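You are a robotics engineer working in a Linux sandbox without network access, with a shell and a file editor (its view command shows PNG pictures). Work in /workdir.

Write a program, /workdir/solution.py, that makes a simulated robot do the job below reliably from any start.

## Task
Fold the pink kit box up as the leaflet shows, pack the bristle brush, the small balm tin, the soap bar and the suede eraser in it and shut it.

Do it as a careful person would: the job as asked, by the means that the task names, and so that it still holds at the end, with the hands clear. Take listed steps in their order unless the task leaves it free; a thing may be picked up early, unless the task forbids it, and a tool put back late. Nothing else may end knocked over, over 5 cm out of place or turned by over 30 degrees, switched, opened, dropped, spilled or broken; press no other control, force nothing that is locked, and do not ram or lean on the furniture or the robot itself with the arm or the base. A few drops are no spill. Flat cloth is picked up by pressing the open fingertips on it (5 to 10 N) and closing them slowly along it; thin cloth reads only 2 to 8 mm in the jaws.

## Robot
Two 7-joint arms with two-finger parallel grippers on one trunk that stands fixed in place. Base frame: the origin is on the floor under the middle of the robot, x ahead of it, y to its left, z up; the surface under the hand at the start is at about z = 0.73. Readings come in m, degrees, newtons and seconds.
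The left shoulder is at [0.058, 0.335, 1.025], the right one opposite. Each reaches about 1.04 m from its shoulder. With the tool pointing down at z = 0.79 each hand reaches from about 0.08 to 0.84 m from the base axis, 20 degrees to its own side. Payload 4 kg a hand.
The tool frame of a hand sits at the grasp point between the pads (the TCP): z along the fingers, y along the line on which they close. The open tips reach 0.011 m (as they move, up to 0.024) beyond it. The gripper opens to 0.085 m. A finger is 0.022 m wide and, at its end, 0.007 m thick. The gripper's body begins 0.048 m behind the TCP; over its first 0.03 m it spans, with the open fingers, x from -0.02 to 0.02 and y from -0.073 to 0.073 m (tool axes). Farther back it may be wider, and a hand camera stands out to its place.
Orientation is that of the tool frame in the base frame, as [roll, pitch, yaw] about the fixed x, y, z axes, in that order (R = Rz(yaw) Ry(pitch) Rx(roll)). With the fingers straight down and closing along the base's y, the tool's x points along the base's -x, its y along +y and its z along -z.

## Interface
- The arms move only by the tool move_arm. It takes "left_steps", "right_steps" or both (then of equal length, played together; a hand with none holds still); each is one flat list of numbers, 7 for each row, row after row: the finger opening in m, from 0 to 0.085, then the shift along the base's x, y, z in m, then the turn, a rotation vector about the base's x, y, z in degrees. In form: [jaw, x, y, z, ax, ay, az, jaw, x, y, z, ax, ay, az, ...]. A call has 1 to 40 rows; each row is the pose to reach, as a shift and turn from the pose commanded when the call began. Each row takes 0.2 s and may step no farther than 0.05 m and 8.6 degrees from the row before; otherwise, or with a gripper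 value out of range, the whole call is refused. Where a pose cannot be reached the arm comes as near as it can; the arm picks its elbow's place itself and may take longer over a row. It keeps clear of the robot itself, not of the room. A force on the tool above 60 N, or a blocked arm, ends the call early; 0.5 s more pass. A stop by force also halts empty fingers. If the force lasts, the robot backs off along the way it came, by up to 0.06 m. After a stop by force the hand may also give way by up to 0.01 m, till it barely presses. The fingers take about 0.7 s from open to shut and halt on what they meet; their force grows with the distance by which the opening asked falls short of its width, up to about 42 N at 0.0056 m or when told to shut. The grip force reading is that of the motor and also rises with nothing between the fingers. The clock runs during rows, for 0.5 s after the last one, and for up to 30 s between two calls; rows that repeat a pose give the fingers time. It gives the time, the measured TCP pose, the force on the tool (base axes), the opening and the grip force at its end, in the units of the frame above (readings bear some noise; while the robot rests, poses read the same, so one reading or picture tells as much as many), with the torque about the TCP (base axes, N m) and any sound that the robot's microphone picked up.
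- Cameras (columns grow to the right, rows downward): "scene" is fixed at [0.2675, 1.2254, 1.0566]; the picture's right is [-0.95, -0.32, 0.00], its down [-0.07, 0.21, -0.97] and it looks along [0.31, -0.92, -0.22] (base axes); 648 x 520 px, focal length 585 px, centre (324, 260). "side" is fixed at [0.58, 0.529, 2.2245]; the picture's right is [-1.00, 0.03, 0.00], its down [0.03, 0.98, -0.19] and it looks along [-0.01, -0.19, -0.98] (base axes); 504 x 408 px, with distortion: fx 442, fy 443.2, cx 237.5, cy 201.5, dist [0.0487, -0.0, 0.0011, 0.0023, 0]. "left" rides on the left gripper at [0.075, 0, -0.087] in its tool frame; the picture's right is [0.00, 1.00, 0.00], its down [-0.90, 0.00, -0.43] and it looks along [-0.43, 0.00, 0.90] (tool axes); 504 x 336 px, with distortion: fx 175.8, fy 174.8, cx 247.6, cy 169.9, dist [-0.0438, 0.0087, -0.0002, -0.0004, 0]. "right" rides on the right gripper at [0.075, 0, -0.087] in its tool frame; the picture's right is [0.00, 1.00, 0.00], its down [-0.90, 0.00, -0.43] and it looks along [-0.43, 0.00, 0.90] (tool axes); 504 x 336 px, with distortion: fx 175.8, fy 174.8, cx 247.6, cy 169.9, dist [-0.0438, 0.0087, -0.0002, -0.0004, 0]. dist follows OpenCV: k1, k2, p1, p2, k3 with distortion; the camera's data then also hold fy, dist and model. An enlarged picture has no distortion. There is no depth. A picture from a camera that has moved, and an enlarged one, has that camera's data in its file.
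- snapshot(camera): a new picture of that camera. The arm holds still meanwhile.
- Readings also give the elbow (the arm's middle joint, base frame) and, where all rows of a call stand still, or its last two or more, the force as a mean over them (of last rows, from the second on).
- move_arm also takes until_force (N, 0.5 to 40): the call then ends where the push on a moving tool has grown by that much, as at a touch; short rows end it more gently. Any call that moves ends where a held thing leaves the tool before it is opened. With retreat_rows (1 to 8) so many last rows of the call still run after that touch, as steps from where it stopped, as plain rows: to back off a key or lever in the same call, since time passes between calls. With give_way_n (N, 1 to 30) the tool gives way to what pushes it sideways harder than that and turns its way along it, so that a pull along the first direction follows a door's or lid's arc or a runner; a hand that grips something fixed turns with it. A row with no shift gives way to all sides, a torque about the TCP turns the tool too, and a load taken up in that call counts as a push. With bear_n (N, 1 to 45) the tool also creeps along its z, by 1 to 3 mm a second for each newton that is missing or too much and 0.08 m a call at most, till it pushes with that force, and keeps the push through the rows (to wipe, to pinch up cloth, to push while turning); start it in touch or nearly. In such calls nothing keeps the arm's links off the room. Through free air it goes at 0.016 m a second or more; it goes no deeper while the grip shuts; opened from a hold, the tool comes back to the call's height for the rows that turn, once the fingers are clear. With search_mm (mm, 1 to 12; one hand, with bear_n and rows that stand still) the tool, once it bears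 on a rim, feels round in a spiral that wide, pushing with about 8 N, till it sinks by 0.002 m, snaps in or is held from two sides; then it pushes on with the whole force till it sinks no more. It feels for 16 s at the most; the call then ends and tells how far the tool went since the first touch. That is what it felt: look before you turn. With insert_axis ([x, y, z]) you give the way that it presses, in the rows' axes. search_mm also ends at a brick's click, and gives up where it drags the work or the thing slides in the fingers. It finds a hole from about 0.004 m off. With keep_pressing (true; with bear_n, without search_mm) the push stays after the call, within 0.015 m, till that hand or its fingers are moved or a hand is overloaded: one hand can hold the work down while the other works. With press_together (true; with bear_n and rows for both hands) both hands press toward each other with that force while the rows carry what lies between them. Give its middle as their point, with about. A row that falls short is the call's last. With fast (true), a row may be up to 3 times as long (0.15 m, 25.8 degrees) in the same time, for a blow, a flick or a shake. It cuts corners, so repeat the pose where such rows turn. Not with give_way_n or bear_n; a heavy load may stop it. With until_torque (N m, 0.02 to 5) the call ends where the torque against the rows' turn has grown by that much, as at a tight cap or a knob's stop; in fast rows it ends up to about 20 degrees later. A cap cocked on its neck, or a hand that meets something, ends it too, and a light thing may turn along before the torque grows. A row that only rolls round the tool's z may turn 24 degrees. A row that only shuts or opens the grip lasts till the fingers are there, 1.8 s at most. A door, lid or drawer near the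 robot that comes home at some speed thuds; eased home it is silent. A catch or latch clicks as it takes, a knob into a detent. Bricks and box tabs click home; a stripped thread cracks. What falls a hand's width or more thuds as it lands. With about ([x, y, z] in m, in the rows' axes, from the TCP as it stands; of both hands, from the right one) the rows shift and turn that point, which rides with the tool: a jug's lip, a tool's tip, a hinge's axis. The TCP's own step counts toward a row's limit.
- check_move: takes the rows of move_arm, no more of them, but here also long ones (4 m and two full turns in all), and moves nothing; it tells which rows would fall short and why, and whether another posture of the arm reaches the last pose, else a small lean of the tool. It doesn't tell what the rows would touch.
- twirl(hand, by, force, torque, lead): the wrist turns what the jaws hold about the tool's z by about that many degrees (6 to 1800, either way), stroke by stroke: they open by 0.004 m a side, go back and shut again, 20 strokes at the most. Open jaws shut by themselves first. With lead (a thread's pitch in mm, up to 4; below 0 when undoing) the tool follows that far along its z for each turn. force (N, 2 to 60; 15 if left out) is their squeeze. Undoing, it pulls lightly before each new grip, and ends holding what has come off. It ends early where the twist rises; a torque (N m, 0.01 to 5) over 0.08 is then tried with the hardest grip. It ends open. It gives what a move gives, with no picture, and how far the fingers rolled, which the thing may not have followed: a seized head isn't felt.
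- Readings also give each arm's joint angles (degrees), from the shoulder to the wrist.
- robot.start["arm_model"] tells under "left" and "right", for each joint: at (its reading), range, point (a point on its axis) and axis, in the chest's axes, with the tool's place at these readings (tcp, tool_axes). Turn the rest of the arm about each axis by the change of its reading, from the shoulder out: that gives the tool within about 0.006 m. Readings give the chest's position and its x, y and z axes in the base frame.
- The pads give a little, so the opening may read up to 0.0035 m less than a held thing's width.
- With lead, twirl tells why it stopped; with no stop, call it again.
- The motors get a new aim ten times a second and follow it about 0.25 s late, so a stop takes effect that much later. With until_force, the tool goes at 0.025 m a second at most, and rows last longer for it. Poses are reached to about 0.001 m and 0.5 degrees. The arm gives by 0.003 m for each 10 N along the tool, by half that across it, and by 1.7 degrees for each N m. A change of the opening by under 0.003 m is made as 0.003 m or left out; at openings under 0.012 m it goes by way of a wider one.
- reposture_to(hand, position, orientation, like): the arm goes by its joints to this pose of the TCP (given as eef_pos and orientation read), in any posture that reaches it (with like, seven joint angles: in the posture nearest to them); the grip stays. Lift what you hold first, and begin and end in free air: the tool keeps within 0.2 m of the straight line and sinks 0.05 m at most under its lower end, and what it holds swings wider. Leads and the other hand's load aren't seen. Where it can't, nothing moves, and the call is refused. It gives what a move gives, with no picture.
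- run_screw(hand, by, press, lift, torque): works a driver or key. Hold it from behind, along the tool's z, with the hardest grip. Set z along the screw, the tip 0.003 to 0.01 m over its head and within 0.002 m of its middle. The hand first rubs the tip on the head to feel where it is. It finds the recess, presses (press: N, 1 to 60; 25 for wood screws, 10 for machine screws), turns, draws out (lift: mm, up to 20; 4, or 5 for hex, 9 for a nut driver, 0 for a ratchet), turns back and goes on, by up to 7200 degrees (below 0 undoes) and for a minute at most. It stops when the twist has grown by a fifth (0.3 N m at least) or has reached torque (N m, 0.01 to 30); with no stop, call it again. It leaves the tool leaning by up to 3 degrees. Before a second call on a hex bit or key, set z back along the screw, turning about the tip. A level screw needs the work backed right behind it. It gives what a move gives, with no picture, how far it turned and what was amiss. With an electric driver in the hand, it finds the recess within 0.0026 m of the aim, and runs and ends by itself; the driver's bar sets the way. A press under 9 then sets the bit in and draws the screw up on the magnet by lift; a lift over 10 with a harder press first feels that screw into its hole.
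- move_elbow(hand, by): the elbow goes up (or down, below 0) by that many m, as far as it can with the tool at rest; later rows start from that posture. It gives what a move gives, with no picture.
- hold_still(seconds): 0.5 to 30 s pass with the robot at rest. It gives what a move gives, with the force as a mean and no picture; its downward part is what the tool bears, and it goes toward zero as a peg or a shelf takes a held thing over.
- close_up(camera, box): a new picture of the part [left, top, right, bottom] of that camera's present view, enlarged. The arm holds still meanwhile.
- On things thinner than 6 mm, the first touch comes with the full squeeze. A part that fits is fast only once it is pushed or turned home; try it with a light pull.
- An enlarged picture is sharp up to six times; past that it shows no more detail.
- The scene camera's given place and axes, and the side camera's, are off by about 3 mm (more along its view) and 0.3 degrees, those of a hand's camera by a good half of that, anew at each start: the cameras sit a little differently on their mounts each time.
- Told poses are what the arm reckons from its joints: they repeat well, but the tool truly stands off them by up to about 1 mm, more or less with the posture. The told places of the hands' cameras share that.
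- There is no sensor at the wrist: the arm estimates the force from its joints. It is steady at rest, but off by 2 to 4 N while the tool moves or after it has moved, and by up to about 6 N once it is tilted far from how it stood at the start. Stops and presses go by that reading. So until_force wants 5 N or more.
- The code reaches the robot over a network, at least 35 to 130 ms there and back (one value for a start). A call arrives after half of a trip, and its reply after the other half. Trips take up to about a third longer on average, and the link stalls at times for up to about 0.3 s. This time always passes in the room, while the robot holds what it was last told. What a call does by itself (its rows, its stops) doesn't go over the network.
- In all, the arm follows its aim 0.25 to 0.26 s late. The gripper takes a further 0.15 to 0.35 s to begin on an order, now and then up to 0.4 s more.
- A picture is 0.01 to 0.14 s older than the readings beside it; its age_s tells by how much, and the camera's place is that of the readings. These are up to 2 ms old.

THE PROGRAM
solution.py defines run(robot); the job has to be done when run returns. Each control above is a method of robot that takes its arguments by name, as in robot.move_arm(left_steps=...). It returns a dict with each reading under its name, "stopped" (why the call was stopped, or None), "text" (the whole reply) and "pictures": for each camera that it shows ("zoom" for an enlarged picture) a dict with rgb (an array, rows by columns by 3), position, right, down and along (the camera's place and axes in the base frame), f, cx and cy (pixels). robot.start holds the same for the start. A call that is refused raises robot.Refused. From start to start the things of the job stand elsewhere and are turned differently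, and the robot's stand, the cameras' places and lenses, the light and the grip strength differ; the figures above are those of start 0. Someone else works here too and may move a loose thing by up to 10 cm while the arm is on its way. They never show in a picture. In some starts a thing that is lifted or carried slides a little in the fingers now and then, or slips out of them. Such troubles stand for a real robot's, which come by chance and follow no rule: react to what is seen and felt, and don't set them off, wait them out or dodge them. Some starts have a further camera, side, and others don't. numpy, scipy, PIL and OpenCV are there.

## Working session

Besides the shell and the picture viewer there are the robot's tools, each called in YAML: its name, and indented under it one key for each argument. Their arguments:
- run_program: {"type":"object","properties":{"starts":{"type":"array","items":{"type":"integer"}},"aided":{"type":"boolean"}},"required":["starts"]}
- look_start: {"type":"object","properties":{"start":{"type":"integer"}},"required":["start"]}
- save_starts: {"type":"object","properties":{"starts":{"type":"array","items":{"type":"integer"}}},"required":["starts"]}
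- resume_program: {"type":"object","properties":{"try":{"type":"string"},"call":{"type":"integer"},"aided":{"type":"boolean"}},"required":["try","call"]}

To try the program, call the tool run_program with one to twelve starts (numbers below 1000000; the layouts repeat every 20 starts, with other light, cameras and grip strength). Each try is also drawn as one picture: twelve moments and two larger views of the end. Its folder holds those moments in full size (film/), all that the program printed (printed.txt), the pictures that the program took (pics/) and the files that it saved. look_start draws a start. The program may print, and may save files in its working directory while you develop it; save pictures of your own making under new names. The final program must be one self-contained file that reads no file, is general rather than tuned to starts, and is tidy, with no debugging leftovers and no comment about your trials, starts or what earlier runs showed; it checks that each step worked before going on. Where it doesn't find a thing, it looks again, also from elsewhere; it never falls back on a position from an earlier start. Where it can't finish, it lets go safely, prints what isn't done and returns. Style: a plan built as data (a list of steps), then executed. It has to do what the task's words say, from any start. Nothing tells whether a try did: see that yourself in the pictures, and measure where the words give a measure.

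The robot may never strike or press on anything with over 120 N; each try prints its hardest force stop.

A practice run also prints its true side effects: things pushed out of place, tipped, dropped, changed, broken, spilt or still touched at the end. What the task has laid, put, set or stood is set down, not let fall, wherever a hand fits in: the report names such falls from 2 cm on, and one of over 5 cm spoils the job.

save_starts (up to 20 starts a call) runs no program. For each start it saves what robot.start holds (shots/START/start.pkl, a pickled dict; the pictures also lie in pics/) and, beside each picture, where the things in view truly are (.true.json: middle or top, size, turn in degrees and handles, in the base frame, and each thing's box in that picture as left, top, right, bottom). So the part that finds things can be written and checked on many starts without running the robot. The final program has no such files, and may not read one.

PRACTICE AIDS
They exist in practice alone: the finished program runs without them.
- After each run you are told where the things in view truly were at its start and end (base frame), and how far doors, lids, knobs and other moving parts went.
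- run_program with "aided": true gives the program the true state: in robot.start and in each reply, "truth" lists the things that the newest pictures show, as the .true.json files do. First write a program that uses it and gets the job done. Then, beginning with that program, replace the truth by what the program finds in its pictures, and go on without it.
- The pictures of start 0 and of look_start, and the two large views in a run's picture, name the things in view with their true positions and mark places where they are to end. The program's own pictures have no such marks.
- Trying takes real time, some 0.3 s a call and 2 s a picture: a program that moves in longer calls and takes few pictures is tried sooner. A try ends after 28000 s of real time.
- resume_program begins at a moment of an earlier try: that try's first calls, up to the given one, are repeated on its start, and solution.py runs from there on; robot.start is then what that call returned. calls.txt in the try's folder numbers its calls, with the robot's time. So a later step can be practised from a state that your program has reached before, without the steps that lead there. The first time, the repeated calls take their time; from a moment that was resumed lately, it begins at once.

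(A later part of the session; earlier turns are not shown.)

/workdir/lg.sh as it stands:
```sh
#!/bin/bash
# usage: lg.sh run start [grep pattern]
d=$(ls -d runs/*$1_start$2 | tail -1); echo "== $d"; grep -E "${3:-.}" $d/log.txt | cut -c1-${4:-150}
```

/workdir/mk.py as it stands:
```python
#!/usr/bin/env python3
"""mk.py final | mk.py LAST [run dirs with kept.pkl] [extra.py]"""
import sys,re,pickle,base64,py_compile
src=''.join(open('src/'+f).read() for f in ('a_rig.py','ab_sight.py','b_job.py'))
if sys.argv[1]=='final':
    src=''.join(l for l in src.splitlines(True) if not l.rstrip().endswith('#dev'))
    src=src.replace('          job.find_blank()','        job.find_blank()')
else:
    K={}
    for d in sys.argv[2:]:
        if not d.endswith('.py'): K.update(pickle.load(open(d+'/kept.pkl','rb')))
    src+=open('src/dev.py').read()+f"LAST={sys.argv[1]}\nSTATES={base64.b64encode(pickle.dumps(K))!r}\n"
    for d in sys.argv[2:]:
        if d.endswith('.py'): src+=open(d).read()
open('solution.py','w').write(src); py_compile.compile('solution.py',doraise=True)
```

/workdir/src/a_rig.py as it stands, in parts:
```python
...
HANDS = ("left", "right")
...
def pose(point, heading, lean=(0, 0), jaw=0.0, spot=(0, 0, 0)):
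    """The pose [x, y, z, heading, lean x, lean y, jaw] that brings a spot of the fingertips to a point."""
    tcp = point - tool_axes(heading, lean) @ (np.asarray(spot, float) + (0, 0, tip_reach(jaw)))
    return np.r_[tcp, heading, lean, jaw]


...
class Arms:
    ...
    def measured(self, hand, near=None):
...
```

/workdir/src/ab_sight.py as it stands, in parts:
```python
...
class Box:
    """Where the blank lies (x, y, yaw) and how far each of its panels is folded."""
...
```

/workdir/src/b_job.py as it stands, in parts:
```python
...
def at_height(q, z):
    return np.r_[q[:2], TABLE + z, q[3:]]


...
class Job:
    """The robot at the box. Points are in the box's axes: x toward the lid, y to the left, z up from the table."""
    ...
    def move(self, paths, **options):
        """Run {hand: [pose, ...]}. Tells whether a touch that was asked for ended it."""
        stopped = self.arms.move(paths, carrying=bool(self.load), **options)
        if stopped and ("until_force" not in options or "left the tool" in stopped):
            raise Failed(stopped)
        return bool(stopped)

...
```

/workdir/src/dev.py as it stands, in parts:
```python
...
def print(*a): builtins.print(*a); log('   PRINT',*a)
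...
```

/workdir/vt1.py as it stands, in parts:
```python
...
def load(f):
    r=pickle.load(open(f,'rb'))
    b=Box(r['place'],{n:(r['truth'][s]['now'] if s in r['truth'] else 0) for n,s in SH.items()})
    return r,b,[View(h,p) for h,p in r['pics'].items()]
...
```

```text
truly, parts that move: pink kit box left side turns from 90 (shut) to 0 (open) degrees: 0 at the start, 0 to 136.9 on the way, 89.6 at the end; pink kit box left front ear turns from 90 (shut) to 0 (open) degrees: -0 at the start, -4.2 to 171.7 on the way, 89.6 at the end; pink kit box front wall turns from 90 (shut) to 0 (open) degrees: -0 at the start, -0.1 to 90.7 on the way, 89.4 at the end; pink kit box wall top turns from 90 (shut) to 0 (open) degrees: -0 at the start, -0 to 89.2 on the way, 84.4 at the end; pink kit box inner wall turns from 90 (shut) to 0 (open) degrees: 0 at the start, 0 to 138.4 on the way, 94.7 at the end; pink kit box left back ear turns from 90 (shut) to 0 (open) degrees: 0 at the start, -4.1 to 172 on the way, 92.8 at the end; pink kit box back wall turns from 90 (shut) to 0 (open) degrees: -0 at the start, -1.7 to 90.6 on the way, 90.4 at the end; pink kit box right side turns from 90 (shut) to 0 (open) degrees: 0 at the start, 0 to 137.4 on the way, 89.5 at the end
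The box is folded, packed and shut.

start 123: the program ran to its end; ended at 289 s after 136 calls; force stops 0; side effects: none; picture: runs/070_start123/film.png
truly, at the start (base frame, m): pink kit box middle [0.502, 0.123, 0.731], turned -90.0 degrees; bristle brush middle [0.555, -0.21, 0.749], turned -90.0 degrees; pink kit box inside top [0.503, 0.123, 0.733], turned -90.0 degrees; small balm tin middle [0.48, -0.145, 0.748], turned -90.0 degrees; soap bar middle [0.475, -0.238, 0.748], turned -86.0 degrees; suede eraser middle [0.402, -0.18, 0.747], turned -95.0 degrees; pink kit box front wall middle [0.4, 0.123, 0.731], turned to -0.0 degrees (shut 90.0, open 0.0); goods board middle [0.48, -0.19, 0.734], turned -90.0 degrees; pink kit box wall top middle [0.373, 0.123, 0.731], turned to -0.0 degrees (shut 90.0, open 0.0); pink kit box inner wall middle [0.345, 0.122, 0.731], turned to 0.0 degrees (shut 90.0, open 0.0); pink kit box right front ear middle [0.4, 0.007, 0.731], turned to -0.0 degrees (shut 90.0, open 0.0); pink kit box right side middle [0.502, 0.007, 0.731], turned to 0.0 degrees (shut 90.0, open 0.0); pink kit box left front ear middle [0.399, 0.239, 0.731], turned to -0.0 degrees (shut 90.0, open 0.0); pink kit box left side middle [0.501, 0.239, 0.731], turned to 0.0 degrees (shut 90.0, open 0.0); pink kit box back wall middle [0.603, 0.123, 0.731], turned to -0.0 degrees (shut 90.0, open 0.0); pink kit box right back ear middle [0.603, 0.007, 0.731], turned to 0.0 degrees (shut 90.0, open 0.0)
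truly, at the end (base frame, m): pink kit box middle [0.5, 0.126, 0.732], turned -91.0 degrees; bristle brush middle [0.555, -0.21, 0.749], turned -90.0 degrees; pink kit box inside top [0.501, 0.126, 0.733], turned -91.0 degrees; small balm tin middle [0.48, -0.145, 0.748], turned -90.0 degrees; soap bar middle [0.475, -0.238, 0.748], turned -86.0 degrees; suede eraser middle [0.402, -0.18, 0.747], turned -95.0 degrees; pink kit box wall top middle [0.426, 0.128, 0.781], turned to 84.1 degrees (shut 90.0, open 0.0); pink kit box left side middle [0.502, 0.218, 0.756], turned to 89.1 degrees (shut 90.0, open 0.0); pink kit box right side middle [0.497, 0.034, 0.756], turned to 89.1 degrees (shut 90.0, open 0.0); pink kit box left front ear middle [0.428, 0.19, 0.757], turned to 89.6 degrees (shut 90.0, open 0.0); pink kit box left back ear middle [0.576, 0.188, 0.756], turned to 86.8 degrees (shut 90.0, open 0.0); pink kit box inner wall middle [0.43, 0.127, 0.757], turned to 95.1 degrees (shut 90.0, open 0.0); pink kit box front wall middle [0.423, 0.128, 0.756], turned to 89.4 degrees (shut 90.0, open 0.0); pink kit box right front ear middle [0.425, 0.065, 0.757], turned to 89.6 degrees (shut 90.0, open 0.0); pink kit box right back ear middle [0.572, 0.06, 0.756], turned to 88.6 degrees (shut 90.0, open 0.0); pink kit box back wall middle [0.601, 0.123, 0.732], turned to -0.0 degrees (shut 90.0, open 0.0)
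truly, parts that move: pink kit box front wall turns from 90 (shut) to 0 (open) degrees: -0 at the start, -0.1 to 90.7 on the way, 89.4 at the end; pink kit box wall top turns from 90 (shut) to 0 (open) degrees: -0 at the start, -0 to 85.3 on the way, 84.1 at the end; pink kit box inner wall turns from 90 (shut) to 0 (open) degrees: 0 at the start, 0 to 136.5 on the way, 95.1 at the end; pink kit box right front ear turns from 90 (shut) to 0 (open) degrees: -0 at the start, -4.2 to 170.9 on the way, 89.6 at the end; pink kit box right side turns from 90 (shut) to 0 (open) degrees: 0 at the start, 0 to 136.9 on the way, 89.1 at the end; pink kit box left front ear turns from 90 (shut) to 0 (open) degrees: -0 at the start, -3.9 to 171.9 on the way, 89.6 at the end; pink kit box left side turns from 90 (shut) to 0 (open) degrees: 0 at the start, 0 to 136.8 on the way, 89.1 at the end; pink kit box back wall turns from 90 (shut) to 0 (open) degrees: -0 at the start, -0.9 to 1.6 on the way, -0 at the end
roll the front wall over the ears and lock it: the front wall did not fold flat round the ears
roll the front wall over the ears and lock it: the front wall stands at 49 degrees, the wall top stands at 36 degrees, the inner wall stands at 64 degrees, the left side stands at 72 degrees, the right side stands at 71 degrees
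Stopped: out of reach. Not done: roll the front wall over the ears and lock it; draw the tray within reach; crease the lid's right wing; crease the lid's left wing; crease the lid's flap; raise the back wall; pack the brush, the tin, the soap and the eraser; lower the lid with its wings inside; shut the lid with its flap tucked in.

start 124: the program ran to its end; ended at 595 s after 297 calls; force stops 0; side effects: none; picture: runs/070_start124/film.png
truly, at the start (base frame, m): pink kit box middle [0.464, 0.169, 0.731], turned -89.0 degrees; bristle brush middle [0.505, -0.16, 0.749], turned -90.0 degrees; pink kit box inside top [0.465, 0.169, 0.733], turned -89.0 degrees; small balm tin middle [0.43, -0.095, 0.748], turned -90.0 degrees; soap bar middle [0.425, -0.188, 0.748], turned -86.0 degrees; suede eraser middle [0.352, -0.13, 0.747], turned -95.0 degrees; pink kit box back wall middle [0.565, 0.17, 0.731], turned to -0.0 degrees (shut 90.0, open 0.0); pink kit box left side middle [0.462, 0.285, 0.731], turned to 0.0 degrees (shut 90.0, open 0.0); pink kit box left back ear middle [0.563, 0.286, 0.731], turned to 0.0 degrees (shut 90.0, open 0.0); pink kit box right side middle [0.465, 0.053, 0.731], turned to 0.0 degrees (shut 90.0, open 0.0); pink kit box right back ear middle [0.565, 0.054, 0.731], turned to 0.0 degrees (shut 90.0, open 0.0); pink kit box front wall middle [0.362, 0.168, 0.731], turned to -0.0 degrees (shut 90.0, open 0.0); pink kit box lid middle [0.661, 0.171, 0.731], turned to 0.0 degrees (shut 90.0, open 0.0); pink kit box wall top middle [0.334, 0.168, 0.731], turned to -0.0 degrees (shut 90.0, open 0.0); pink kit box left lid wing middle [0.663, 0.277, 0.731], turned to 0.0 degrees (shut 90.0, open 0.0); pink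 kit box left front ear middle [0.36, 0.284, 0.731], turned to -0.0 degrees (shut 90.0, open 0.0)
truly, at the end (base frame, m): pink kit box middle [0.439, 0.171, 0.731], turned -88.0 degrees; bristle brush middle [0.468, 0.206, 0.743], turned -88.0 degrees; pink kit box inside top [0.44, 0.171, 0.733], turned -88.0 degrees; small balm tin middle [0.415, 0.208, 0.742], turned -88.0 degrees; soap bar middle [0.42, 0.132, 0.742], turned -87.0 degrees; suede eraser middle [0.474, 0.127, 0.741], turned -87.0 degrees; pink kit box right lid wing middle [0.445, 0.083, 0.758], turned to 87.8 degrees (shut 90.0, open 0.0); pink kit box right back ear middle [0.513, 0.109, 0.756], turned to 93.0 degrees (shut 90.0, open 0.0); pink kit box left lid wing middle [0.438, 0.259, 0.758], turned to 87.8 degrees (shut 90.0, open 0.0); pink kit box left back ear middle [0.508, 0.238, 0.756], turned to 92.9 degrees (shut 90.0, open 0.0); pink kit box right side middle [0.442, 0.079, 0.756], turned to 89.6 degrees (shut 90.0, open 0.0); pink kit box lid middle [0.443, 0.171, 0.777], turned to 92.4 degrees (shut 90.0, open 0.0); pink kit box left side middle [0.435, 0.263, 0.756], turned to 89.6 degrees (shut 90.0, open 0.0); pink kit box back wall middle [0.515, 0.174, 0.756], turned to 90.3 degrees (shut 90.0, open 0.0); pink kit box wall top middle [0.365, 0.168, 0.781], turned to 83.3 degrees (shut 90.0, open 0.0); pink kit box right front ear middle [0.368, 0.106, 0.756], turned to 89.6 degrees (shut 90.0, open 0.0)
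truly, parts that move: pink kit box back wall turns from 90 (shut) to 0 (open) degrees: -0 at the start, -1 to 90.7 on the way, 90.3 at the end; pink kit box left side turns from 90 (shut) to 0 (open) degrees: 0 at the start, 0 to 137.1 on the way, 89.6 at the end; pink kit box left back ear turns from 90 (shut) to 0 (open) degrees: 0 at the start, -4.4 to 172 on the way, 92.9 at the end; pink kit box right side turns from 90 (shut) to 0 (open) degrees: 0 at the start, 0 to 137.2 on the way, 89.6 at the end; pink kit box right back ear turns from 90 (shut) to 0 (open) degrees: 0 at the start, -4.6 to 172 on the way, 93 at the end; pink kit box front wall turns from 90 (shut) to 0 (open) degrees: -0 at the start, -0.1 to 90.7 on the way, 89.5 at the end; pink kit box lid turns from 90 (shut) to 0 (open) degrees: 0 at the start, -0.4 to 92.4 on the way, 92.4 at the end; pink kit box wall top turns from 90 (shut) to 0 (open) degrees: -0 at the start, -0.1 to 86.1 on the way, 83.3 at the end
packing the suede eraser: stopped in row 4 (right hand): the held thing left the tool; the commanded pose is now the measured one
The box is folded, packed and shut.

start 125: the program ran to its end; ended at 564 s after 287 calls; force stops 0; side effects: none; picture: runs/070_start125/film.png
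truly, at the start (base frame, m): pink kit box middle [0.464, 0.113, 0.731], turned -89.0 degrees; bristle brush middle [0.505, -0.21, 0.749], turned -90.0 degrees; pink kit box inside top [0.466, 0.113, 0.733], turned -89.0 degrees; small balm tin middle [0.43, -0.145, 0.748], turned -90.0 degrees; soap bar middle [0.425, -0.238, 0.748], turned -86.0 degrees; suede eraser middle [0.352, -0.18, 0.747], turned -95.0 degrees; pink kit box left side middle [0.462, 0.229, 0.731], turned to 0.0 degrees (shut 90.0, open 0.0); pink kit box left back ear middle [0.563, 0.23, 0.731], turned to 0.0 degrees (shut 90.0, open 0.0); pink kit box back wall middle [0.565, 0.114, 0.731], turned to -0.0 degrees (shut 90.0, open 0.0); pink kit box left front ear middle [0.36, 0.227, 0.731], turned to -0.0 degrees (shut 90.0, open 0.0); pink kit box left lid wing middle [0.663, 0.222, 0.731], turned to 0.0 degrees (shut 90.0, open 0.0); pink kit box front wall middle [0.363, 0.111, 0.731], turned to -0.0 degrees (shut 90.0, open 0.0); pink kit box lid middle [0.661, 0.116, 0.731], turned to 0.0 degrees (shut 90.0, open 0.0); pink kit box wall top middle [0.335, 0.11, 0.731], turned to -0.0 degrees (shut 90.0, open 0.0); pink kit box right side middle [0.466, -0.004, 0.731], turned to 0.0 degrees (shut 90.0, open 0.0); pink kit box right back ear middle [0.567, -0.002, 0.731], turned to 0.0 degrees (shut 90.0, open 0.0)
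truly, at the end (base frame, m): pink kit box middle [0.44, 0.109, 0.731], turned -89.0 degrees; bristle brush middle [0.47, 0.144, 0.743], turned -89.0 degrees; pink kit box inside top [0.442, 0.11, 0.733], turned -89.0 degrees; small balm tin middle [0.418, 0.147, 0.742], turned -89.0 degrees; soap bar middle [0.422, 0.069, 0.742], turned -88.0 degrees; suede eraser middle [0.477, 0.066, 0.741], turned -88.0 degrees; pink kit box left lid wing middle [0.441, 0.197, 0.758], turned to 87.8 degrees (shut 90.0, open 0.0); pink kit box left back ear middle [0.513, 0.175, 0.756], turned to 89.8 degrees (shut 90.0, open 0.0); pink kit box right lid wing middle [0.445, 0.022, 0.758], turned to 87.8 degrees (shut 90.0, open 0.0); pink kit box right back ear middle [0.515, 0.047, 0.756], turned to 89.8 degrees (shut 90.0, open 0.0); pink kit box left side middle [0.439, 0.201, 0.756], turned to 89.5 degrees (shut 90.0, open 0.0); pink kit box right side middle [0.442, 0.018, 0.756], turned to 89.5 degrees (shut 90.0, open 0.0); pink kit box lid middle [0.445, 0.11, 0.777], turned to 92.3 degrees (shut 90.0, open 0.0); pink kit box back wall middle [0.517, 0.111, 0.756], turned to 90.3 degrees (shut 90.0, open 0.0); pink kit box wall top middle [0.367, 0.108, 0.781], turned to 83.2 degrees (shut 90.0, open 0.0); pink kit box left front ear middle [0.366, 0.171, 0.756], turned to 89.6 degrees (shut 90.0, open 0.0)
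truly, parts that move: pink kit box left side turns from 90 (shut) to 0 (open) degrees: 0 at the start, 0 to 138 on the way, 89.5 at the end; pink kit box left back ear turns from 90 (shut) to 0 (open) degrees: 0 at the start, -6 to 172 on the way, 89.8 at the end; pink kit box back wall turns from 90 (shut) to 0 (open) degrees: -0 at the start, -1 to 90.6 on the way, 90.3 at the end; pink kit box left front ear turns from 90 (shut) to 0 (open) degrees: -0 at the start, -6 to 171.8 on the way, 89.6 at the end; pink kit box left lid wing turns from 90 (shut) to 0 (open) degrees: 0 at the start, 0 to 93.3 on the way, 87.8 at the end; pink kit box front wall turns from 90 (shut) to 0 (open) degrees: -0 at the start, -0.1 to 90.7 on the way, 89.5 at the end; pink kit box lid turns from 90 (shut) to 0 (open) degrees: 0 at the start, -0.5 to 92.3 on the way, 92.3 at the end; pink kit box wall top turns from 90 (shut) to 0 (open) degrees: -0 at the start, -0 to 86.2 on the way, 83.2 at the end
The box is folded, packed and shut.

start 128: the program ran to its end; ended at 585 s after 318 calls; force stops 0; side effects: none; picture: runs/070_start128/film.png
truly, at the start (base frame, m): pink kit box middle [0.504, 0.113, 0.731], turned -87.0 degrees; bristle brush middle [0.555, -0.21, 0.749], turned -90.0 degrees; pink kit box inside top [0.505, 0.113, 0.733], turned -87.0 degrees; small balm tin middle [0.48, -0.145, 0.748], turned -90.0 degrees; soap bar middle [0.475, -0.238, 0.748], turned -86.0 degrees; suede eraser middle [0.402, -0.18, 0.747], turned -95.0 degrees; pink kit box left side middle [0.498, 0.229, 0.731], turned to 0.0 degrees (shut 90.0, open 0.0); pink kit box back wall middle [0.605, 0.117, 0.731], turned to -0.0 degrees (shut 90.0, open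 0.0); pink kit box left back ear middle [0.599, 0.233, 0.731], turned to 0.0 degrees (shut 90.0, open 0.0); pink kit box front wall middle [0.402, 0.108, 0.731], turned to -0.0 degrees (shut 90.0, open 0.0); pink kit box left front ear middle [0.396, 0.224, 0.731], turned to -0.0 degrees (shut 90.0, open 0.0); pink kit box right side middle [0.509, -0.003, 0.731], turned to 0.0 degrees (shut 90.0, open 0.0); pink kit box wall top middle [0.375, 0.107, 0.731], turned to -0.0 degrees (shut 90.0, open 0.0); pink kit box right back ear middle [0.61, 0.002, 0.731], turned to 0.0 degrees (shut 90.0, open 0.0); pink kit box lid middle [0.701, 0.122, 0.731], turned to 0.0 degrees (shut 90.0, open 0.0); pink kit box inner wall middle [0.347, 0.105, 0.731], turned to 0.0 degrees (shut 90.0, open 0.0)
truly, at the end (base frame, m): pink kit box middle [0.438, 0.106, 0.731], turned -86.0 degrees; bristle brush middle [0.465, 0.142, 0.743], turned -86.0 degrees; pink kit box inside top [0.439, 0.106, 0.733], turned -86.0 degrees; small balm tin middle [0.411, 0.141, 0.742], turned -86.0 degrees; soap bar middle [0.42, 0.064, 0.742], turned -85.0 degrees; suede eraser middle [0.474, 0.063, 0.741], turned -85.0 degrees; pink kit box right lid wing middle [0.447, 0.018, 0.758], turned to 87.8 degrees (shut 90.0, open 0.0); pink kit box right back ear middle [0.515, 0.047, 0.756], turned to 90.1 degrees (shut 90.0, open 0.0); pink kit box left lid wing middle [0.433, 0.193, 0.758], turned to 87.8 degrees (shut 90.0, open 0.0); pink kit box left back ear middle [0.504, 0.175, 0.756], turned to 92.4 degrees (shut 90.0, open 0.0); pink kit box right side middle [0.445, 0.014, 0.756], turned to 89.5 degrees (shut 90.0, open 0.0); pink kit box left side middle [0.43, 0.197, 0.756], turned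 to 89.6 degrees (shut 90.0, open 0.0); pink kit box lid middle [0.442, 0.106, 0.777], turned to 92.3 degrees (shut 90.0, open 0.0); pink kit box back wall middle [0.514, 0.111, 0.756], turned to 90.3 degrees (shut 90.0, open 0.0); pink kit box wall top middle [0.364, 0.1, 0.781], turned to 88.2 degrees (shut 90.0, open 0.0); pink kit box right front ear middle [0.369, 0.038, 0.756], turned to 89.6 degrees (shut 90.0, open 0.0)
truly, parts that move: pink kit box left side turns from 90 (shut) to 0 (open) degrees: 0 at the start, 0 to 137.2 on the way, 89.6 at the end; pink kit box back wall turns from 90 (shut) to 0 (open) degrees: -0 at the start, -1.7 to 90.6 on the way, 90.3 at the end; pink kit box left back ear turns from 90 (shut) to 0 (open) degrees: 0 at the start, -4.7 to 172 on the way, 92.4 at the end; pink kit box front wall turns from 90 (shut) to 0 (open) degrees: -0 at the start, -0 to 90.6 on the way, 89.4 at the end; pink kit box left front ear turns from 90 (shut) to 0 (open) degrees: -0 at the start, -4.7 to 171.8 on the way, 89.6 at the end; pink kit box right side turns from 90 (shut) to 0 (open) degrees: 0 at the start, 0 to 137 on the way, 89.5 at the end; pink kit box wall top turns from 90 (shut) to 0 (open) degrees: -0 at the start, -0.3 to 96.8 on the way, 88.2 at the end; pink kit box right back ear turns from 90 (shut) to 0 (open) degrees: 0 at the start, -4.3 to 172 on the way, 90.1 at the end
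lift the front wall: the front wall stands at 1 degrees
The box is folded, packed and shut.

start 133: the program ran to its end; ended at 548 s after 285 calls; force stops 0; side effects: none; picture: runs/070_start133/film.png
truly, at the start (base frame, m): pink kit box middle [0.452, 0.161, 0.731], turned -92.0 degrees; bristle brush middle [0.505, -0.16, 0.749], turned -90.0 degrees; pink kit box inside top [0.454, 0.161, 0.733], turned -92.0 degrees; small balm tin middle [0.43, -0.095, 0.748], turned -90.0 degrees; soap bar middle [0.425, -0.188, 0.748], turned -86.0 degrees; suede eraser middle [0.352, -0.13, 0.747], turned -95.0 degrees; goods board middle [0.43, -0.14, 0.734], turned -90.0 degrees; pink kit box back wall middle [0.553, 0.159, 0.731], turned to -0.0 degrees (shut 90.0, open 0.0); pink kit box right back ear middle [0.55, 0.043, 0.731], turned to 0.0 degrees (shut 90.0, open 0.0); pink kit box right side middle [0.449, 0.045, 0.731], turned to 0.0 degrees (shut 90.0, open 0.0); pink kit box lid middle [0.649, 0.156, 0.731], turned to 0.0 degrees (shut 90.0, open 0.0); pink kit box left back ear middle [0.556, 0.275, 0.731], turned to 0.0 degrees (shut 90.0, open 0.0); pink kit box left side middle [0.455, 0.278, 0.731], turned to 0.0 degrees (shut 90.0, open 0.0); pink kit box right lid wing middle [0.65, 0.05, 0.731], turned to 0.0 degrees (shut 90.0, open 0.0); pink kit box front wall middle [0.351, 0.164, 0.731], turned to -0.0 degrees (shut 90.0, open 0.0); pink kit box left lid wing middle [0.655, 0.262, 0.731], turned to 0.0 degrees (shut 90.0, open 0.0)
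truly, at the end (base frame, m): pink kit box middle [0.441, 0.16, 0.731], turned -91.0 degrees; bristle brush middle [0.471, 0.193, 0.743], turned -90.0 degrees; pink kit box inside top [0.442, 0.16, 0.733], turned -91.0 degrees; small balm tin middle [0.419, 0.199, 0.742], turned -90.0 degrees; soap bar middle [0.42, 0.119, 0.742], turned -90.0 degrees; suede eraser middle [0.474, 0.116, 0.741], turned -90.0 degrees; pink kit box right lid wing middle [0.442, 0.073, 0.758], turned to 87.8 degrees (shut 90.0, open 0.0); pink kit box right back ear middle [0.513, 0.095, 0.756], turned to 89.8 degrees (shut 90.0, open 0.0); pink kit box left lid wing middle [0.444, 0.248, 0.758], turned to 87.8 degrees (shut 90.0, open 0.0); pink kit box left back ear middle [0.515, 0.224, 0.756], turned to 89.8 degrees (shut 90.0, open 0.0); pink kit box right side middle [0.439, 0.069, 0.756], turned to 89.5 degrees (shut 90.0, open 0.0); pink kit box lid middle [0.445, 0.16, 0.777], turned to 92.3 degrees (shut 90.0, open 0.0); pink kit box left side middle [0.442, 0.252, 0.756], turned to 89.5 degrees (shut 90.0, open 0.0); pink kit box back wall middle [0.517, 0.159, 0.756], turned to 90.3 degrees (shut 90.0, open 0.0); pink kit box wall top middle [0.367, 0.161, 0.781], turned to 87.4 degrees (shut 90.0, open 0.0); pink kit box right front ear middle [0.366, 0.099, 0.756], turned to 89.6 degrees (shut 90.0, open 0.0)
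truly, parts that move: pink kit box back wall turns from 90 (shut) to 0 (open) degrees: -0 at the start, -1.6 to 90.6 on the way, 90.3 at the end; pink kit box right back ear turns from 90 (shut) to 0 (open) degrees: 0 at the start, -4.2 to 172 on the way, 89.8 at the end; pink kit box right side turns from 90 (shut) to 0 (open) degrees: 0 at the start, 0 to 137 on the way, 89.5 at the end; pink kit box lid turns from 90 (shut) to 0 (open) degrees: 0 at the start, -0.6 to 92.3 on the way, 92.3 at the end; pink kit box left back ear turns from 90 (shut) to 0 (open) degrees: 0 at the start, -4.7 to 172 on the way, 89.8 at the end; pink kit box left side turns from 90 (shut) to 0 (open) degrees: 0 at the start, 0 to 137.3 on the way, 89.5 at the end; pink kit box right lid wing turns from 90 (shut) to 0 (open) degrees: 0 at the start, 0 to 96.1 on the way, 87.8 at the end; pink kit box front wall turns from 90 (shut) to 0 (open) degrees: -0 at the start, -0.1 to 90.7 on the way, 89.4 at the end
The box is folded, packed and shut.

start 135: the program ran to its end; ended at 561 s after 283 calls; force stops 0; side effects: none; picture: runs/070_start135/film.png
truly, at the start (base frame, m): pink kit box middle [0.439, 0.159, 0.731], turned -92.0 degrees; bristle brush middle [0.505, -0.16, 0.749], turned -90.0 degrees; pink kit box inside top [0.44, 0.159, 0.733], turned -92.0 degrees; small balm tin middle [0.43, -0.095, 0.748], turned -90.0 degrees; soap bar middle [0.425, -0.188, 0.748], turned -86.0 degrees; suede eraser middle [0.352, -0.13, 0.747], turned -95.0 degrees; goods board middle [0.43, -0.14, 0.734], turned -90.0 degrees; pink kit box left back ear middle [0.543, 0.272, 0.731], turned to 0.0 degrees (shut 90.0, open 0.0); pink kit box left side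 middle [0.442, 0.276, 0.731], turned to 0.0 degrees (shut 90.0, open 0.0); pink kit box back wall middle [0.54, 0.156, 0.731], turned to -0.0 degrees (shut 90.0, open 0.0); pink kit box left lid wing middle [0.642, 0.259, 0.731], turned to 0.0 degrees (shut 90.0, open 0.0); pink kit box lid middle [0.636, 0.153, 0.731], turned to 0.0 degrees (shut 90.0, open 0.0); pink kit box left front ear middle [0.34, 0.279, 0.731], turned to -0.0 degrees (shut 90.0, open 0.0); pink kit box front wall middle [0.338, 0.163, 0.731], turned to -0.0 degrees (shut 90.0, open 0.0); pink kit box right back ear middle [0.536, 0.04, 0.731], turned to 0.0 degrees (shut 90.0, open 0.0); pink kit box right side middle [0.435, 0.043, 0.731], turned to 0.0 degrees (shut 90.0, open 0.0)
truly, at the end (base frame, m): pink kit box middle [0.444, 0.155, 0.731], turned -89.0 degrees; bristle brush middle [0.475, 0.19, 0.743], turned -89.0 degrees; pink kit box inside top [0.445, 0.155, 0.733], turned -89.0 degrees; small balm tin middle [0.422, 0.191, 0.742], turned -89.0 degrees; soap bar middle [0.424, 0.114, 0.742], turned -89.0 degrees; suede eraser middle [0.48, 0.111, 0.741], turned -89.0 degrees; pink kit box right lid wing middle [0.447, 0.067, 0.758], turned to 87.8 degrees (shut 90.0, open 0.0); pink kit box left lid wing middle [0.445, 0.243, 0.758], turned to 87.8 degrees (shut 90.0, open 0.0); pink kit box left back ear middle [0.515, 0.22, 0.756], turned to 92.4 degrees (shut 90.0, open 0.0); pink kit box right back ear middle [0.517, 0.091, 0.756], turned to 90.6 degrees (shut 90.0, open 0.0); pink kit box right side middle [0.444, 0.063, 0.756], turned to 89.5 degrees (shut 90.0, open 0.0); pink kit box left side middle [0.443, 0.247, 0.756], turned to 89.6 degrees (shut 90.0, open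 0.0); pink kit box lid middle [0.448, 0.155, 0.777], turned to 92.2 degrees (shut 90.0, open 0.0); pink kit box back wall middle [0.52, 0.156, 0.756], turned to 90.4 degrees (shut 90.0, open 0.0); pink kit box wall top middle [0.37, 0.154, 0.781], turned to 85.3 degrees (shut 90.0, open 0.0); pink kit box right front ear middle [0.371, 0.092, 0.756], turned to 89.6 degrees (shut 90.0, open 0.0)
truly, parts that move: pink kit box left back ear turns from 90 (shut) to 0 (open) degrees: 0 at the start, -4.3 to 172 on the way, 92.4 at the end; pink kit box left side turns from 90 (shut) to 0 (open) degrees: 0 at the start, 0 to 137 on the way, 89.6 at the end; pink kit box back wall turns from 90 (shut) to 0 (open) degrees: -0 at the start, -1.6 to 90.6 on the way, 90.4 at the end; pink kit box left lid wing turns from 90 (shut) to 0 (open) degrees: 0 at the start, 0 to 91.8 on the way, 87.8 at the end; pink kit box lid turns from 90 (shut) to 0 (open) degrees: 0 at the start, -0.6 to 92.2 on the way, 92.2 at the end; pink kit box left front ear turns from 90 (shut) to 0 (open) degrees: -0 at the start, -4.3 to 172 on the way, 89.7 at the end; pink kit box front wall turns from 90 (shut) to 0 (open) degrees: -0 at the start, -0.1 to 90.7 on the way, 89.4 at the end; pink kit box right back ear turns from 90 (shut) to 0 (open) degrees: 0 at the start, -4.3 to 172 on the way, 90.6 at the end
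The box is folded, packed and shut.

start 138: the program ran to its end; ended at 535 s after 284 calls; force stops 0; side effects: none; picture: runs/070_start138/film.png
truly, at the start (base frame, m): pink kit box middle [0.456, 0.162, 0.731], turned -94.0 degrees; bristle brush middle [0.505, -0.16, 0.749], turned -90.0 degrees; pink kit box inside top [0.457, 0.162, 0.733], turned -94.0 degrees; small balm tin middle [0.43, -0.095, 0.748], turned -90.0 degrees; soap bar middle [0.425, -0.188, 0.748], turned -86.0 degrees; suede eraser middle [0.352, -0.13, 0.747], turned -95.0 degrees; pink kit box back wall middle [0.557, 0.155, 0.731], turned to -0.0 degrees (shut 90.0, open 0.0); pink kit box left side middle [0.464, 0.278, 0.731], turned to 0.0 degrees (shut 90.0, open 0.0); pink kit box left back ear middle [0.564, 0.27, 0.731], turned to 0.0 degrees (shut 90.0, open 0.0); pink kit box lid middle [0.652, 0.148, 0.731], turned to 0.0 degrees (shut 90.0, open 0.0); pink kit box front wall middle [0.355, 0.169, 0.731], turned to -0.0 degrees (shut 90.0, open 0.0); pink kit box right side middle [0.447, 0.046, 0.731], turned to 0.0 degrees (shut 90.0, open 0.0); pink kit box right back ear middle [0.548, 0.039, 0.731], turned to 0.0 degrees (shut 90.0, open 0.0); pink kit box left lid wing middle [0.663, 0.253, 0.731], turned to 0.0 degrees (shut 90.0, open 0.0); pink kit box left front ear middle [0.362, 0.285, 0.731], turned to -0.0 degrees (shut 90.0, open 0.0); pink kit box wall top middle [0.327, 0.171, 0.731], turned to -0.0 degrees (shut 90.0, open 0.0)
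truly, at the end (base frame, m): pink kit box middle [0.438, 0.163, 0.731], turned -94.0 degrees; bristle brush middle [0.471, 0.195, 0.743], turned -94.0 degrees; pink kit box inside top [0.44, 0.163, 0.733], turned -94.0 degrees; small balm tin middle [0.419, 0.202, 0.742], turned -93.0 degrees; soap bar middle [0.415, 0.125, 0.742], turned -94.0 degrees; suede eraser middle [0.47, 0.116, 0.741], turned -93.0 degrees; pink kit box left back ear middle [0.515, 0.223, 0.756], turned to 89.8 degrees (shut 90.0, open 0.0); pink kit box left lid wing middle [0.446, 0.251, 0.758], turned to 87.8 degrees (shut 90.0, open 0.0); pink kit box right lid wing middle [0.435, 0.076, 0.758], turned to 87.8 degrees (shut 90.0, open 0.0); pink kit box left side middle [0.444, 0.255, 0.756], turned to 89.5 degrees (shut 90.0, open 0.0); pink kit box lid middle [0.443, 0.163, 0.777], turned to 92.3 degrees (shut 90.0, open 0.0); pink kit box right side middle [0.432, 0.072, 0.756], turned to 89.5 degrees (shut 90.0, open 0.0); pink kit box back wall middle [0.514, 0.158, 0.756], turned to 90.3 degrees (shut 90.0, open 0.0); pink kit box wall top middle [0.364, 0.168, 0.781], turned to 83.8 degrees (shut 90.0, open 0.0); pink kit box left front ear middle [0.369, 0.23, 0.756], turned to 89.6 degrees (shut 90.0, open 0.0); pink kit box inner wall middle [0.368, 0.168, 0.757], turned to 95.3 degrees (shut 90.0, open 0.0)
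truly, parts that move: pink kit box back wall turns from 90 (shut) to 0 (open) degrees: -0 at the start, -1.1 to 90.6 on the way, 90.3 at the end; pink kit box left side turns from 90 (shut) to 0 (open) degrees: 0 at the start, 0 to 136.6 on the way, 89.5 at the end; pink kit box left back ear turns from 90 (shut) to 0 (open) degrees: 0 at the start, -3.7 to 172 on the way, 89.8 at the end; pink kit box lid turns from 90 (shut) to 0 (open) degrees: 0 at the start, -0.5 to 92.3 on the way, 92.3 at the end; pink kit box front wall turns from 90 (shut) to 0 (open) degrees: -0 at the start, -0 to 90.7 on the way, 89.4 at the end; pink kit box right side turns from 90 (shut) to 0 (open) degrees: 0 at the start, 0 to 137.3 on the way, 89.5 at the end; pink kit box right back ear turns from 90 (shut) to 0 (open) degrees: 0 at the start, -4.7 to 172 on the way, 89.8 at the end; pink kit box left lid wing turns from 90 (shut) to 0 (open) degrees: 0 at the start, 0 to 93.3 on the way, 87.8 at the end
The box is folded, packed and shut.
```

```bash
cd /workdir && ./lg.sh 070 123 . 220 | sed -n '/lift_front/,$p'; ./lg.sh 070 128 . 200 | sed -n '/fold_ears left/,/== lock/p' | head -40
```

```text
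[97] == lift_front  t=180 [505.3 124.2  -0. ] m0.98 fw=36/36 in=19/18 err [ 0.7 -0.2 -0.3]
[100] ears: sL=92 sR=92 fw=36 in=18 box 505,126,0 |l z38 e3,-1,8 F1,-0,12
[101] off: sL=92 sR=92 fw?=36 in?=18 box 505,126,0 |l z37 e2,-1,8 F1,-0,12
[103] below: sL=92 sR=92 fw=84 top=21 in=75 box 505,126,0 |l z36 e2,-1,7 F1,-1,11 |r z50 e3,2,4 F-1,3,5
[104] upright: sL=92 sR=92 fw=90 top=17 in=82 box 506,125,0 |l z36 e2,-1,7 F1,-0,11 |r z49 e-2,2,4 F-6,1,8
[105] roll w=29.2: sL=92 sR=92 fw=91 top=21 in=136 box 506,125,0 |l z36 e2,-1,7 F1,-0,10 |r z37 e7,2,15 F2,-4,26
[107] squeeze w=28.0: sL=92 sR=92 fw=91 top=26 in=134 box 506,125,0 |r z37 e8,2,14 F3,-4,24
   PRINT roll the front wall over the ears and lock it: the front wall did not fold flat round the ears
[112] == lock_front  t=223 [499.9 124.   -1.2] m0.98 fw=49/52 top=36/18 in=64/78 sL=72/70 sR=71/70 err [ 0.5  0.2 -0.3]
   PRINT roll the front wall over the ears and lock it: the front wall stands at 49 degrees, the wall top stands at 36 degrees, the inner wall stands at 64 degrees, the left side stands at 72 degrees, the right side stan
[115] ears: sL=92 sR=92 fw=52 top=18 in=78 box 500,125,-1 |l z38 e2,-2,8 F3,-0,15
[116] off: sL=92 sR=92 fw?=52 top?=18 in=78 box 500,125,-1 |l z37 e3,-2,8 F3,-1,14
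[118] below: sL=92 sR=92 fw=83 top=18 in=78 bw=2 box 504,125,-1 tilt 2 |l z36 e3,-1,7 F4,-1,12 |r z53 e0,1,-0 F-2,1,-2
[119] upright: sL=92 sR=92 fw=87 top=21 in=98 box 504,125,-1 |l z36 e2,-1,7 F3,-1,12 |r z45 e-0,0,1 F-3,1,2
[120] roll w=14.8: sL=92 sR=92 fw=91 top=36 in=130 box 503,125,-1 |l z36 e2,-2,7 F2,-2,12 |r z24 e4,-0,3 F4,2,5
[122] squeeze w=11.6: sL=92 sR=92 fw=91 top=46 in=128 box 499,124,-2 tilt 1 |r z23 e0,0,1 F-0,0,4
   STOP 125 row 3 (right hand): the held thing left the tool; the commanded pose is now the measured o
   NOTE 125 heard: click, click
   STOP 126 row 1 (right hand): the held thing left the tool; the commanded pose is now the measured o
[127] pressing: sL=89 sR=89 fw=90 top=80 in=100 box 500,125,-1 |l z51 e3,1,12 F-2,1,29
[130] before home: sL=89 sR=89 fw=90 top=82 in=97 box 500,125,-1 |l z65 e-0,0,-0 F0,-1,-1
[132] home: sL=89 sR=89 fw=90 top=85 in=95 box 500,125,-1 |l z52 e4,-2,15 F-3,0,32
   NOTE 134 right hand out of reach, : row 18 (row 18: joint 6, 7 at its end (1 is at the shoulder); short by 0.006 m and 7.0 degrees)
   PRINT Stopped: out of reach. Not done: roll the front wall over the ears and lock it; draw the tray within reach; crease the lid's right wing; crease the lid's left wing; crease the lid's flap; raise the back wall; pa
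[81] == fold_ears left t=143 [504.2 112.8   2.8] m0.98 sL=72/70 feL=89/88 beL=87/88 err [-0.4  0.  -0.1]
[90] edge lag=19.9 shift=-1.9,1.3: sL=70 sR=70 box 505,113,3 |l z2 e15,-2,25 F8,2,39 |r z1 e-20,-1,1 F-29,-5,10
[92] flip: sL=70 sR=70 box 506,113,3 |r z30 e-0,-0,1 F-1,0,1
[93] front: sL=70 sR=70 top=7 in=12 box 506,113,3 |r z48 e1,-0,-0 F-1,1,1
[94] front: sL=70 sR=70 top=7 in=12 box 506,113,3 |r z80 e0,0,-0 F-1,0,1
[95] front: sL=70 sR=70 top=7 in=12 box 506,113,3 |r z101 e0,-0,0 F-0,-0,1
[99] == lift_front  t=173 [504.7 113.    2.9] m0.98 fw=1/0 in=17/12 err [-0.6 -0.   0.1]
   PRINT lift the front wall: the front wall stands at 1 degrees
[107] edge lag=17.7 shift=-3.9,1.2: sL=70 sR=70 top=6 in=12 box 506,113,3 |l z2 e14,-4,25 F8,2,36 |r z0 e-18,-1,1 F-27,-3,9
[109] flip: sL=70 sR=70 top=9 in=14 box 506,113,3 |r z30 e0,-0,0 F-2,1,0
[110] front: sL=70 sR=70 fw=20 top=22 in=29 box 506,113,3 |r z48 e-1,-1,-1 F-3,-2,0
[111] front: sL=70 sR=70 fw=85 top=17 in=23 box 506,113,3 |r z80 e-0,-0,0 F-2,-1,1
[112] front: sL=70 sR=70 fw=40 top=10 in=14 box 506,113,3 |r z101 e0,-0,0 F0,1,0
[116] == lift_front  t=202 [504.4 112.6   2.9] m0.98 fw=39/40 in=24/14 err [-0.2 -0.4  0. ]
[119] ears: sL=92 sR=91 fw=39 top=10 in=14 box 504,112,3 |l z37 e3,-2,8 F-0,-0,13
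[120] off: sL=92 sR=92 fw?=39 top?=10 in?=14 box 504,112,3 |l z35 e2,-2,6 F1,2,12
[122] below: sL=92 sR=92 fw=86 top=70 in=34 box 506,112,4 |l z35 e2,-2,6 F1,1,10 |r z49 e4,0,3 F-0,0,4
[123] upright: sL=92 sR=92 fw=90 top=71 in=36 box 507,112,4 |l z35 e2,-2,6 F1,1,10 |r z47 e0,-0,3 F-4,-1,6
[124] roll w=18.4: sL=92 sR=92 fw=89 top=97 in=62 box 507,112,4 |l z35 e2,-2,6 F1,2,9 |r z29 e5,1,7 F2,-1,12
   STOP 125 row 4 (left hand): the held thing left the tool; the commanded pose is now the measured on
[127] squeeze w=17.6: sL=91 sR=91 fw=89 top=94 in=66 box 506,111,3 |r z29 e4,1,7 F2,-0,11
[130] pressing: sL=90 sR=90 fw=89 top=87 in=76 box 506,111,2 |l z51 e-0,-1,12 F-6,2,27
[131] pressing: sL=90 sR=90 fw=89 top=87 in=76 box 506,111,2 |l z50 e3,-1,19 F-6,4,44
[132] pressing: sL=90 sR=90 fw=89 top=87 in=77 box 506,111,2 |l z50 e6,-3,19 F1,-2,42
[133] drag: sL=90 sR=90 fw=89 top=87 in=77 box 506,111,2 |l z50 e6,-3,19 F1,-2,42 |r z29 e3,2,14 F-1,-4,22
[134] drag: sL=90 sR=90 fw=89 top=87 in=77 box 506,111,2 |l z50 e6,-3,19 F1,-2,42 |r z21 e3,1,5 F3,-0,8
[138] pressing: sL=88 sR=88 fw=90 top=71 in=102 box 502,110,2 |l z52 e-1,-0,13 F-8,3,29
[139] pressing: sL=88 sR=88 fw=90 top=71 in=102 box 502,110,2 |l z52 e3,-1,20 F-4,1,42
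[140] drag: sL=88 sR=88 fw=90 top=71 in=102 box 502,110,2 |l z52 e3,-1,20 F-4,1,42 |r z21 e-1,-0,6 F-1,-5,12
[141] drag: sL=88 sR=88 fw=89 top=72 in=100 box 502,110,2 |l z52 e3,-1,20 F-4,2,45 |r z16 e-2,0,0 F-0,0,1
   NOTE 145 heard: click, click
[145] pressing: sL=89 sR=89 fw=90 top=86 in=95 box 504,111,3 |l z50 e-1,-0,11 F-8,4,27
[148] before home: sL=89 sR=89 fw=89 top=89 in=90 box 504,111,3 |l z64 e-0,0,-1 F1,0,-0
[150] home: sL=89 sR=89 fw=90 top=90 in=90 box 504,111,3 |l z51 e5,-2,16 F-2,2,33
[154] == lock_front  t=273 [503.5 110.7   3. ] m0.98 fw=89/89 top=90/90 in=90/90 sL=90/89 sR=89/89 err [-0.3 -0.1 -0.1]
```

```bash
cd /workdir && ls runs/070_start123 | head -30; grep -nE "^ *13[1-6]\b" runs/070_start123/calls.txt | cut -c1-400; grep -l "out of reach" runs/0[56]*/log.txt runs/07*/log.txt; grep -h "out of reach" runs/0[56]*/log.txt | cut -c1-170 | tail -20
```

```text
calls.txt
film
film.png
kept.pkl
log.txt
pics
printed.txt
rec_01_flat.pkl
rec_02_raise_side.pkl
rec_03_raise_side.pkl
rec_04_fold_ears.pkl
rec_05_fold_ears.pkl
rec_06_lift_front.pkl
rec_07_lock_front.pkl
solution.py
131:131 279.0 s move_arm
132:132 279.8 s move_arm
133:133 280.9 s move_arm
134:134 286.4 s move_arm
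135:135 287.9 s move_arm
136:136 289.2 s move_arm
runs/063_start102/log.txt
runs/070_start123/log.txt
left hand out of reach, approached as far as the arm can: row 1
```

```bash
cd /workdir && ls; python3 - <<'E'
import pickle,glob
f=sorted(glob.glob('shots/*/start.pkl'))[0]
s=pickle.load(open(f,'rb'))
for h in ('left','right'):
    m=s['arm_model'][h]; print(h,m['range'],m['at'])
E
```

```text
__pycache__
arm.py
e1.py
e1_full.py
e2.py
lg.sh
lib0.py
mk.py
mk.sh
mont.py
pics
rect.py
rect2.py
runs
shots
solution.py
src
start0
v
vt1.py
vt2.py
vt3.py
vt4.py
vt5.py
vt6.py
vt7.py
vt8.py
vt9.py
x1.py
x_dbg.py
x_once.py
x_two.py
left [[-175.0, 175.0], [-126.0, 126.0], [-175.0, 175.0], [2.0, 145.0], [-175.0, 175.0], [-117.0, 117.0], [-175.0, 175.0]] [-17.81, 24.25, -41.65, 90.35, 16.71, 71.79, 153.37]
right [[-175.0, 175.0], [-126.0, 126.0], [-175.0, 175.0], [2.0, 145.0], [-175.0, 175.0], [-117.0, 117.0], [-175.0, 175.0]] [-18.56, 29.68, -54.38, 81.36, 24.02, 81.06, 144.11]
```

```bash
cd /workdir && cat arm.py | head -60; cat > x_diag.py <<'E'
def run(robot):
    st=robot.start
    for h in HANDS: builtins.print(h,st[h+'_joint angles'],st[h+'_elbow'],st[h+'_eef_pos'],st[h+'_orientation'])
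    job=Job(robot); a=job.arms
    a.aim['right']=a.measured('right',90); a.aim['left']=a.measured('left',0)
    box=Box((0.5,0.125,-1))
    goal=box.pose((0.05,-0.09,0.212),-90,(0,-15))
    path=[at_height(a.aim['right'],0.235)]
    a.move({'right':path})
    s=a.aim['right']; g=at_height(goal,0.235)
    for k in np.linspace(0,1,9)[1:]:
        r=a.move({'right':[s+(g-s)*k]})
        builtins.print(round(k,2),r,a.state['right_joint angles'],a.state['right_elbow'])
E
./mk.py 99 x_diag.py
```

```text
import pickle,numpy as np,sys
from scipy.spatial.transform import Rotation as Rot
from scipy.optimize import least_squares
exec(open('src/a_rig.py').read())
S=pickle.load(open('shots/0/start.pkl','rb')); M=S['arm_model']; CH=np.array([0,0,1.0248])
def fk(h,q):
    m=M[h]; R=np.eye(3); t=np.zeros(3); pts=[]
    for a0,p,ax,a in zip(m['at'],m['point'],m['axis'],q):
        p=np.array(p); pts.append(R@p+t+CH); r=Rot.from_rotvec(np.array(ax)/np.linalg.norm(ax)*(a-a0),degrees=True).as_matrix()
        t=R@(p-r@p)+t; R=R@r
    return R@np.array(m['tcp'])+t+CH, R@np.array(m['tool_axes']).T, pts
def ik(h,qpose,j3,seed=None):
    qpose=within_reach(h,qpose); Rw=tool_axes(qpose[3],qpose[4:6])
    def f(x):
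        q=np.r_[x[:2],j3,x[2:]]; p,R,_=fk(h,q); return np.r_[(p-qpose[:3])*300,Rot.from_matrix(R@Rw.T).as_rotvec(degrees=True)]
    a=np.array(M[h]['at']) if seed is None else seed
    r=least_squares(f,np.r_[a[:2],a[3:6],0 if seed is None else a[6]]); q=np.r_[r.x[:2],j3,r.x[2:]]; q[6]=(q[6]+180)%360-180
    return q,r.cost
if __name__=='__main__':
    np.set_printoptions(precision=2,suppress=True,linewidth=200)
    for h in HANDS:
        print(h,M[h]['at'],M[h]['range'],M[h]['axis'][0],M[h]['axis'][6]); p,R,_=fk(h,M[h]['at']); print(p,R.round(2).tolist())
    for name,h,q in (('look','right',pose(vec(.46,.06,.942),-90,(0,-15))),('look far','right',pose(vec(.61,.17,.942),-92,(0,-15))),('guide','right',pose(vec(.35,.11,.79),180,(-25,-15))),('guide6','right',pose(vec(.34,.01,.79),180,(-25,-15))),('guide0','right',pose(vec(.35,.15,.79),180,(-25,0)))):
        print(name)
        for j3 in (-90,-54,-20,0,20,54):
            a,c=ik(h,q,j3); print('  ',a.round(0),round(c,3),'elbow',fk(h,a)[2][3])
```

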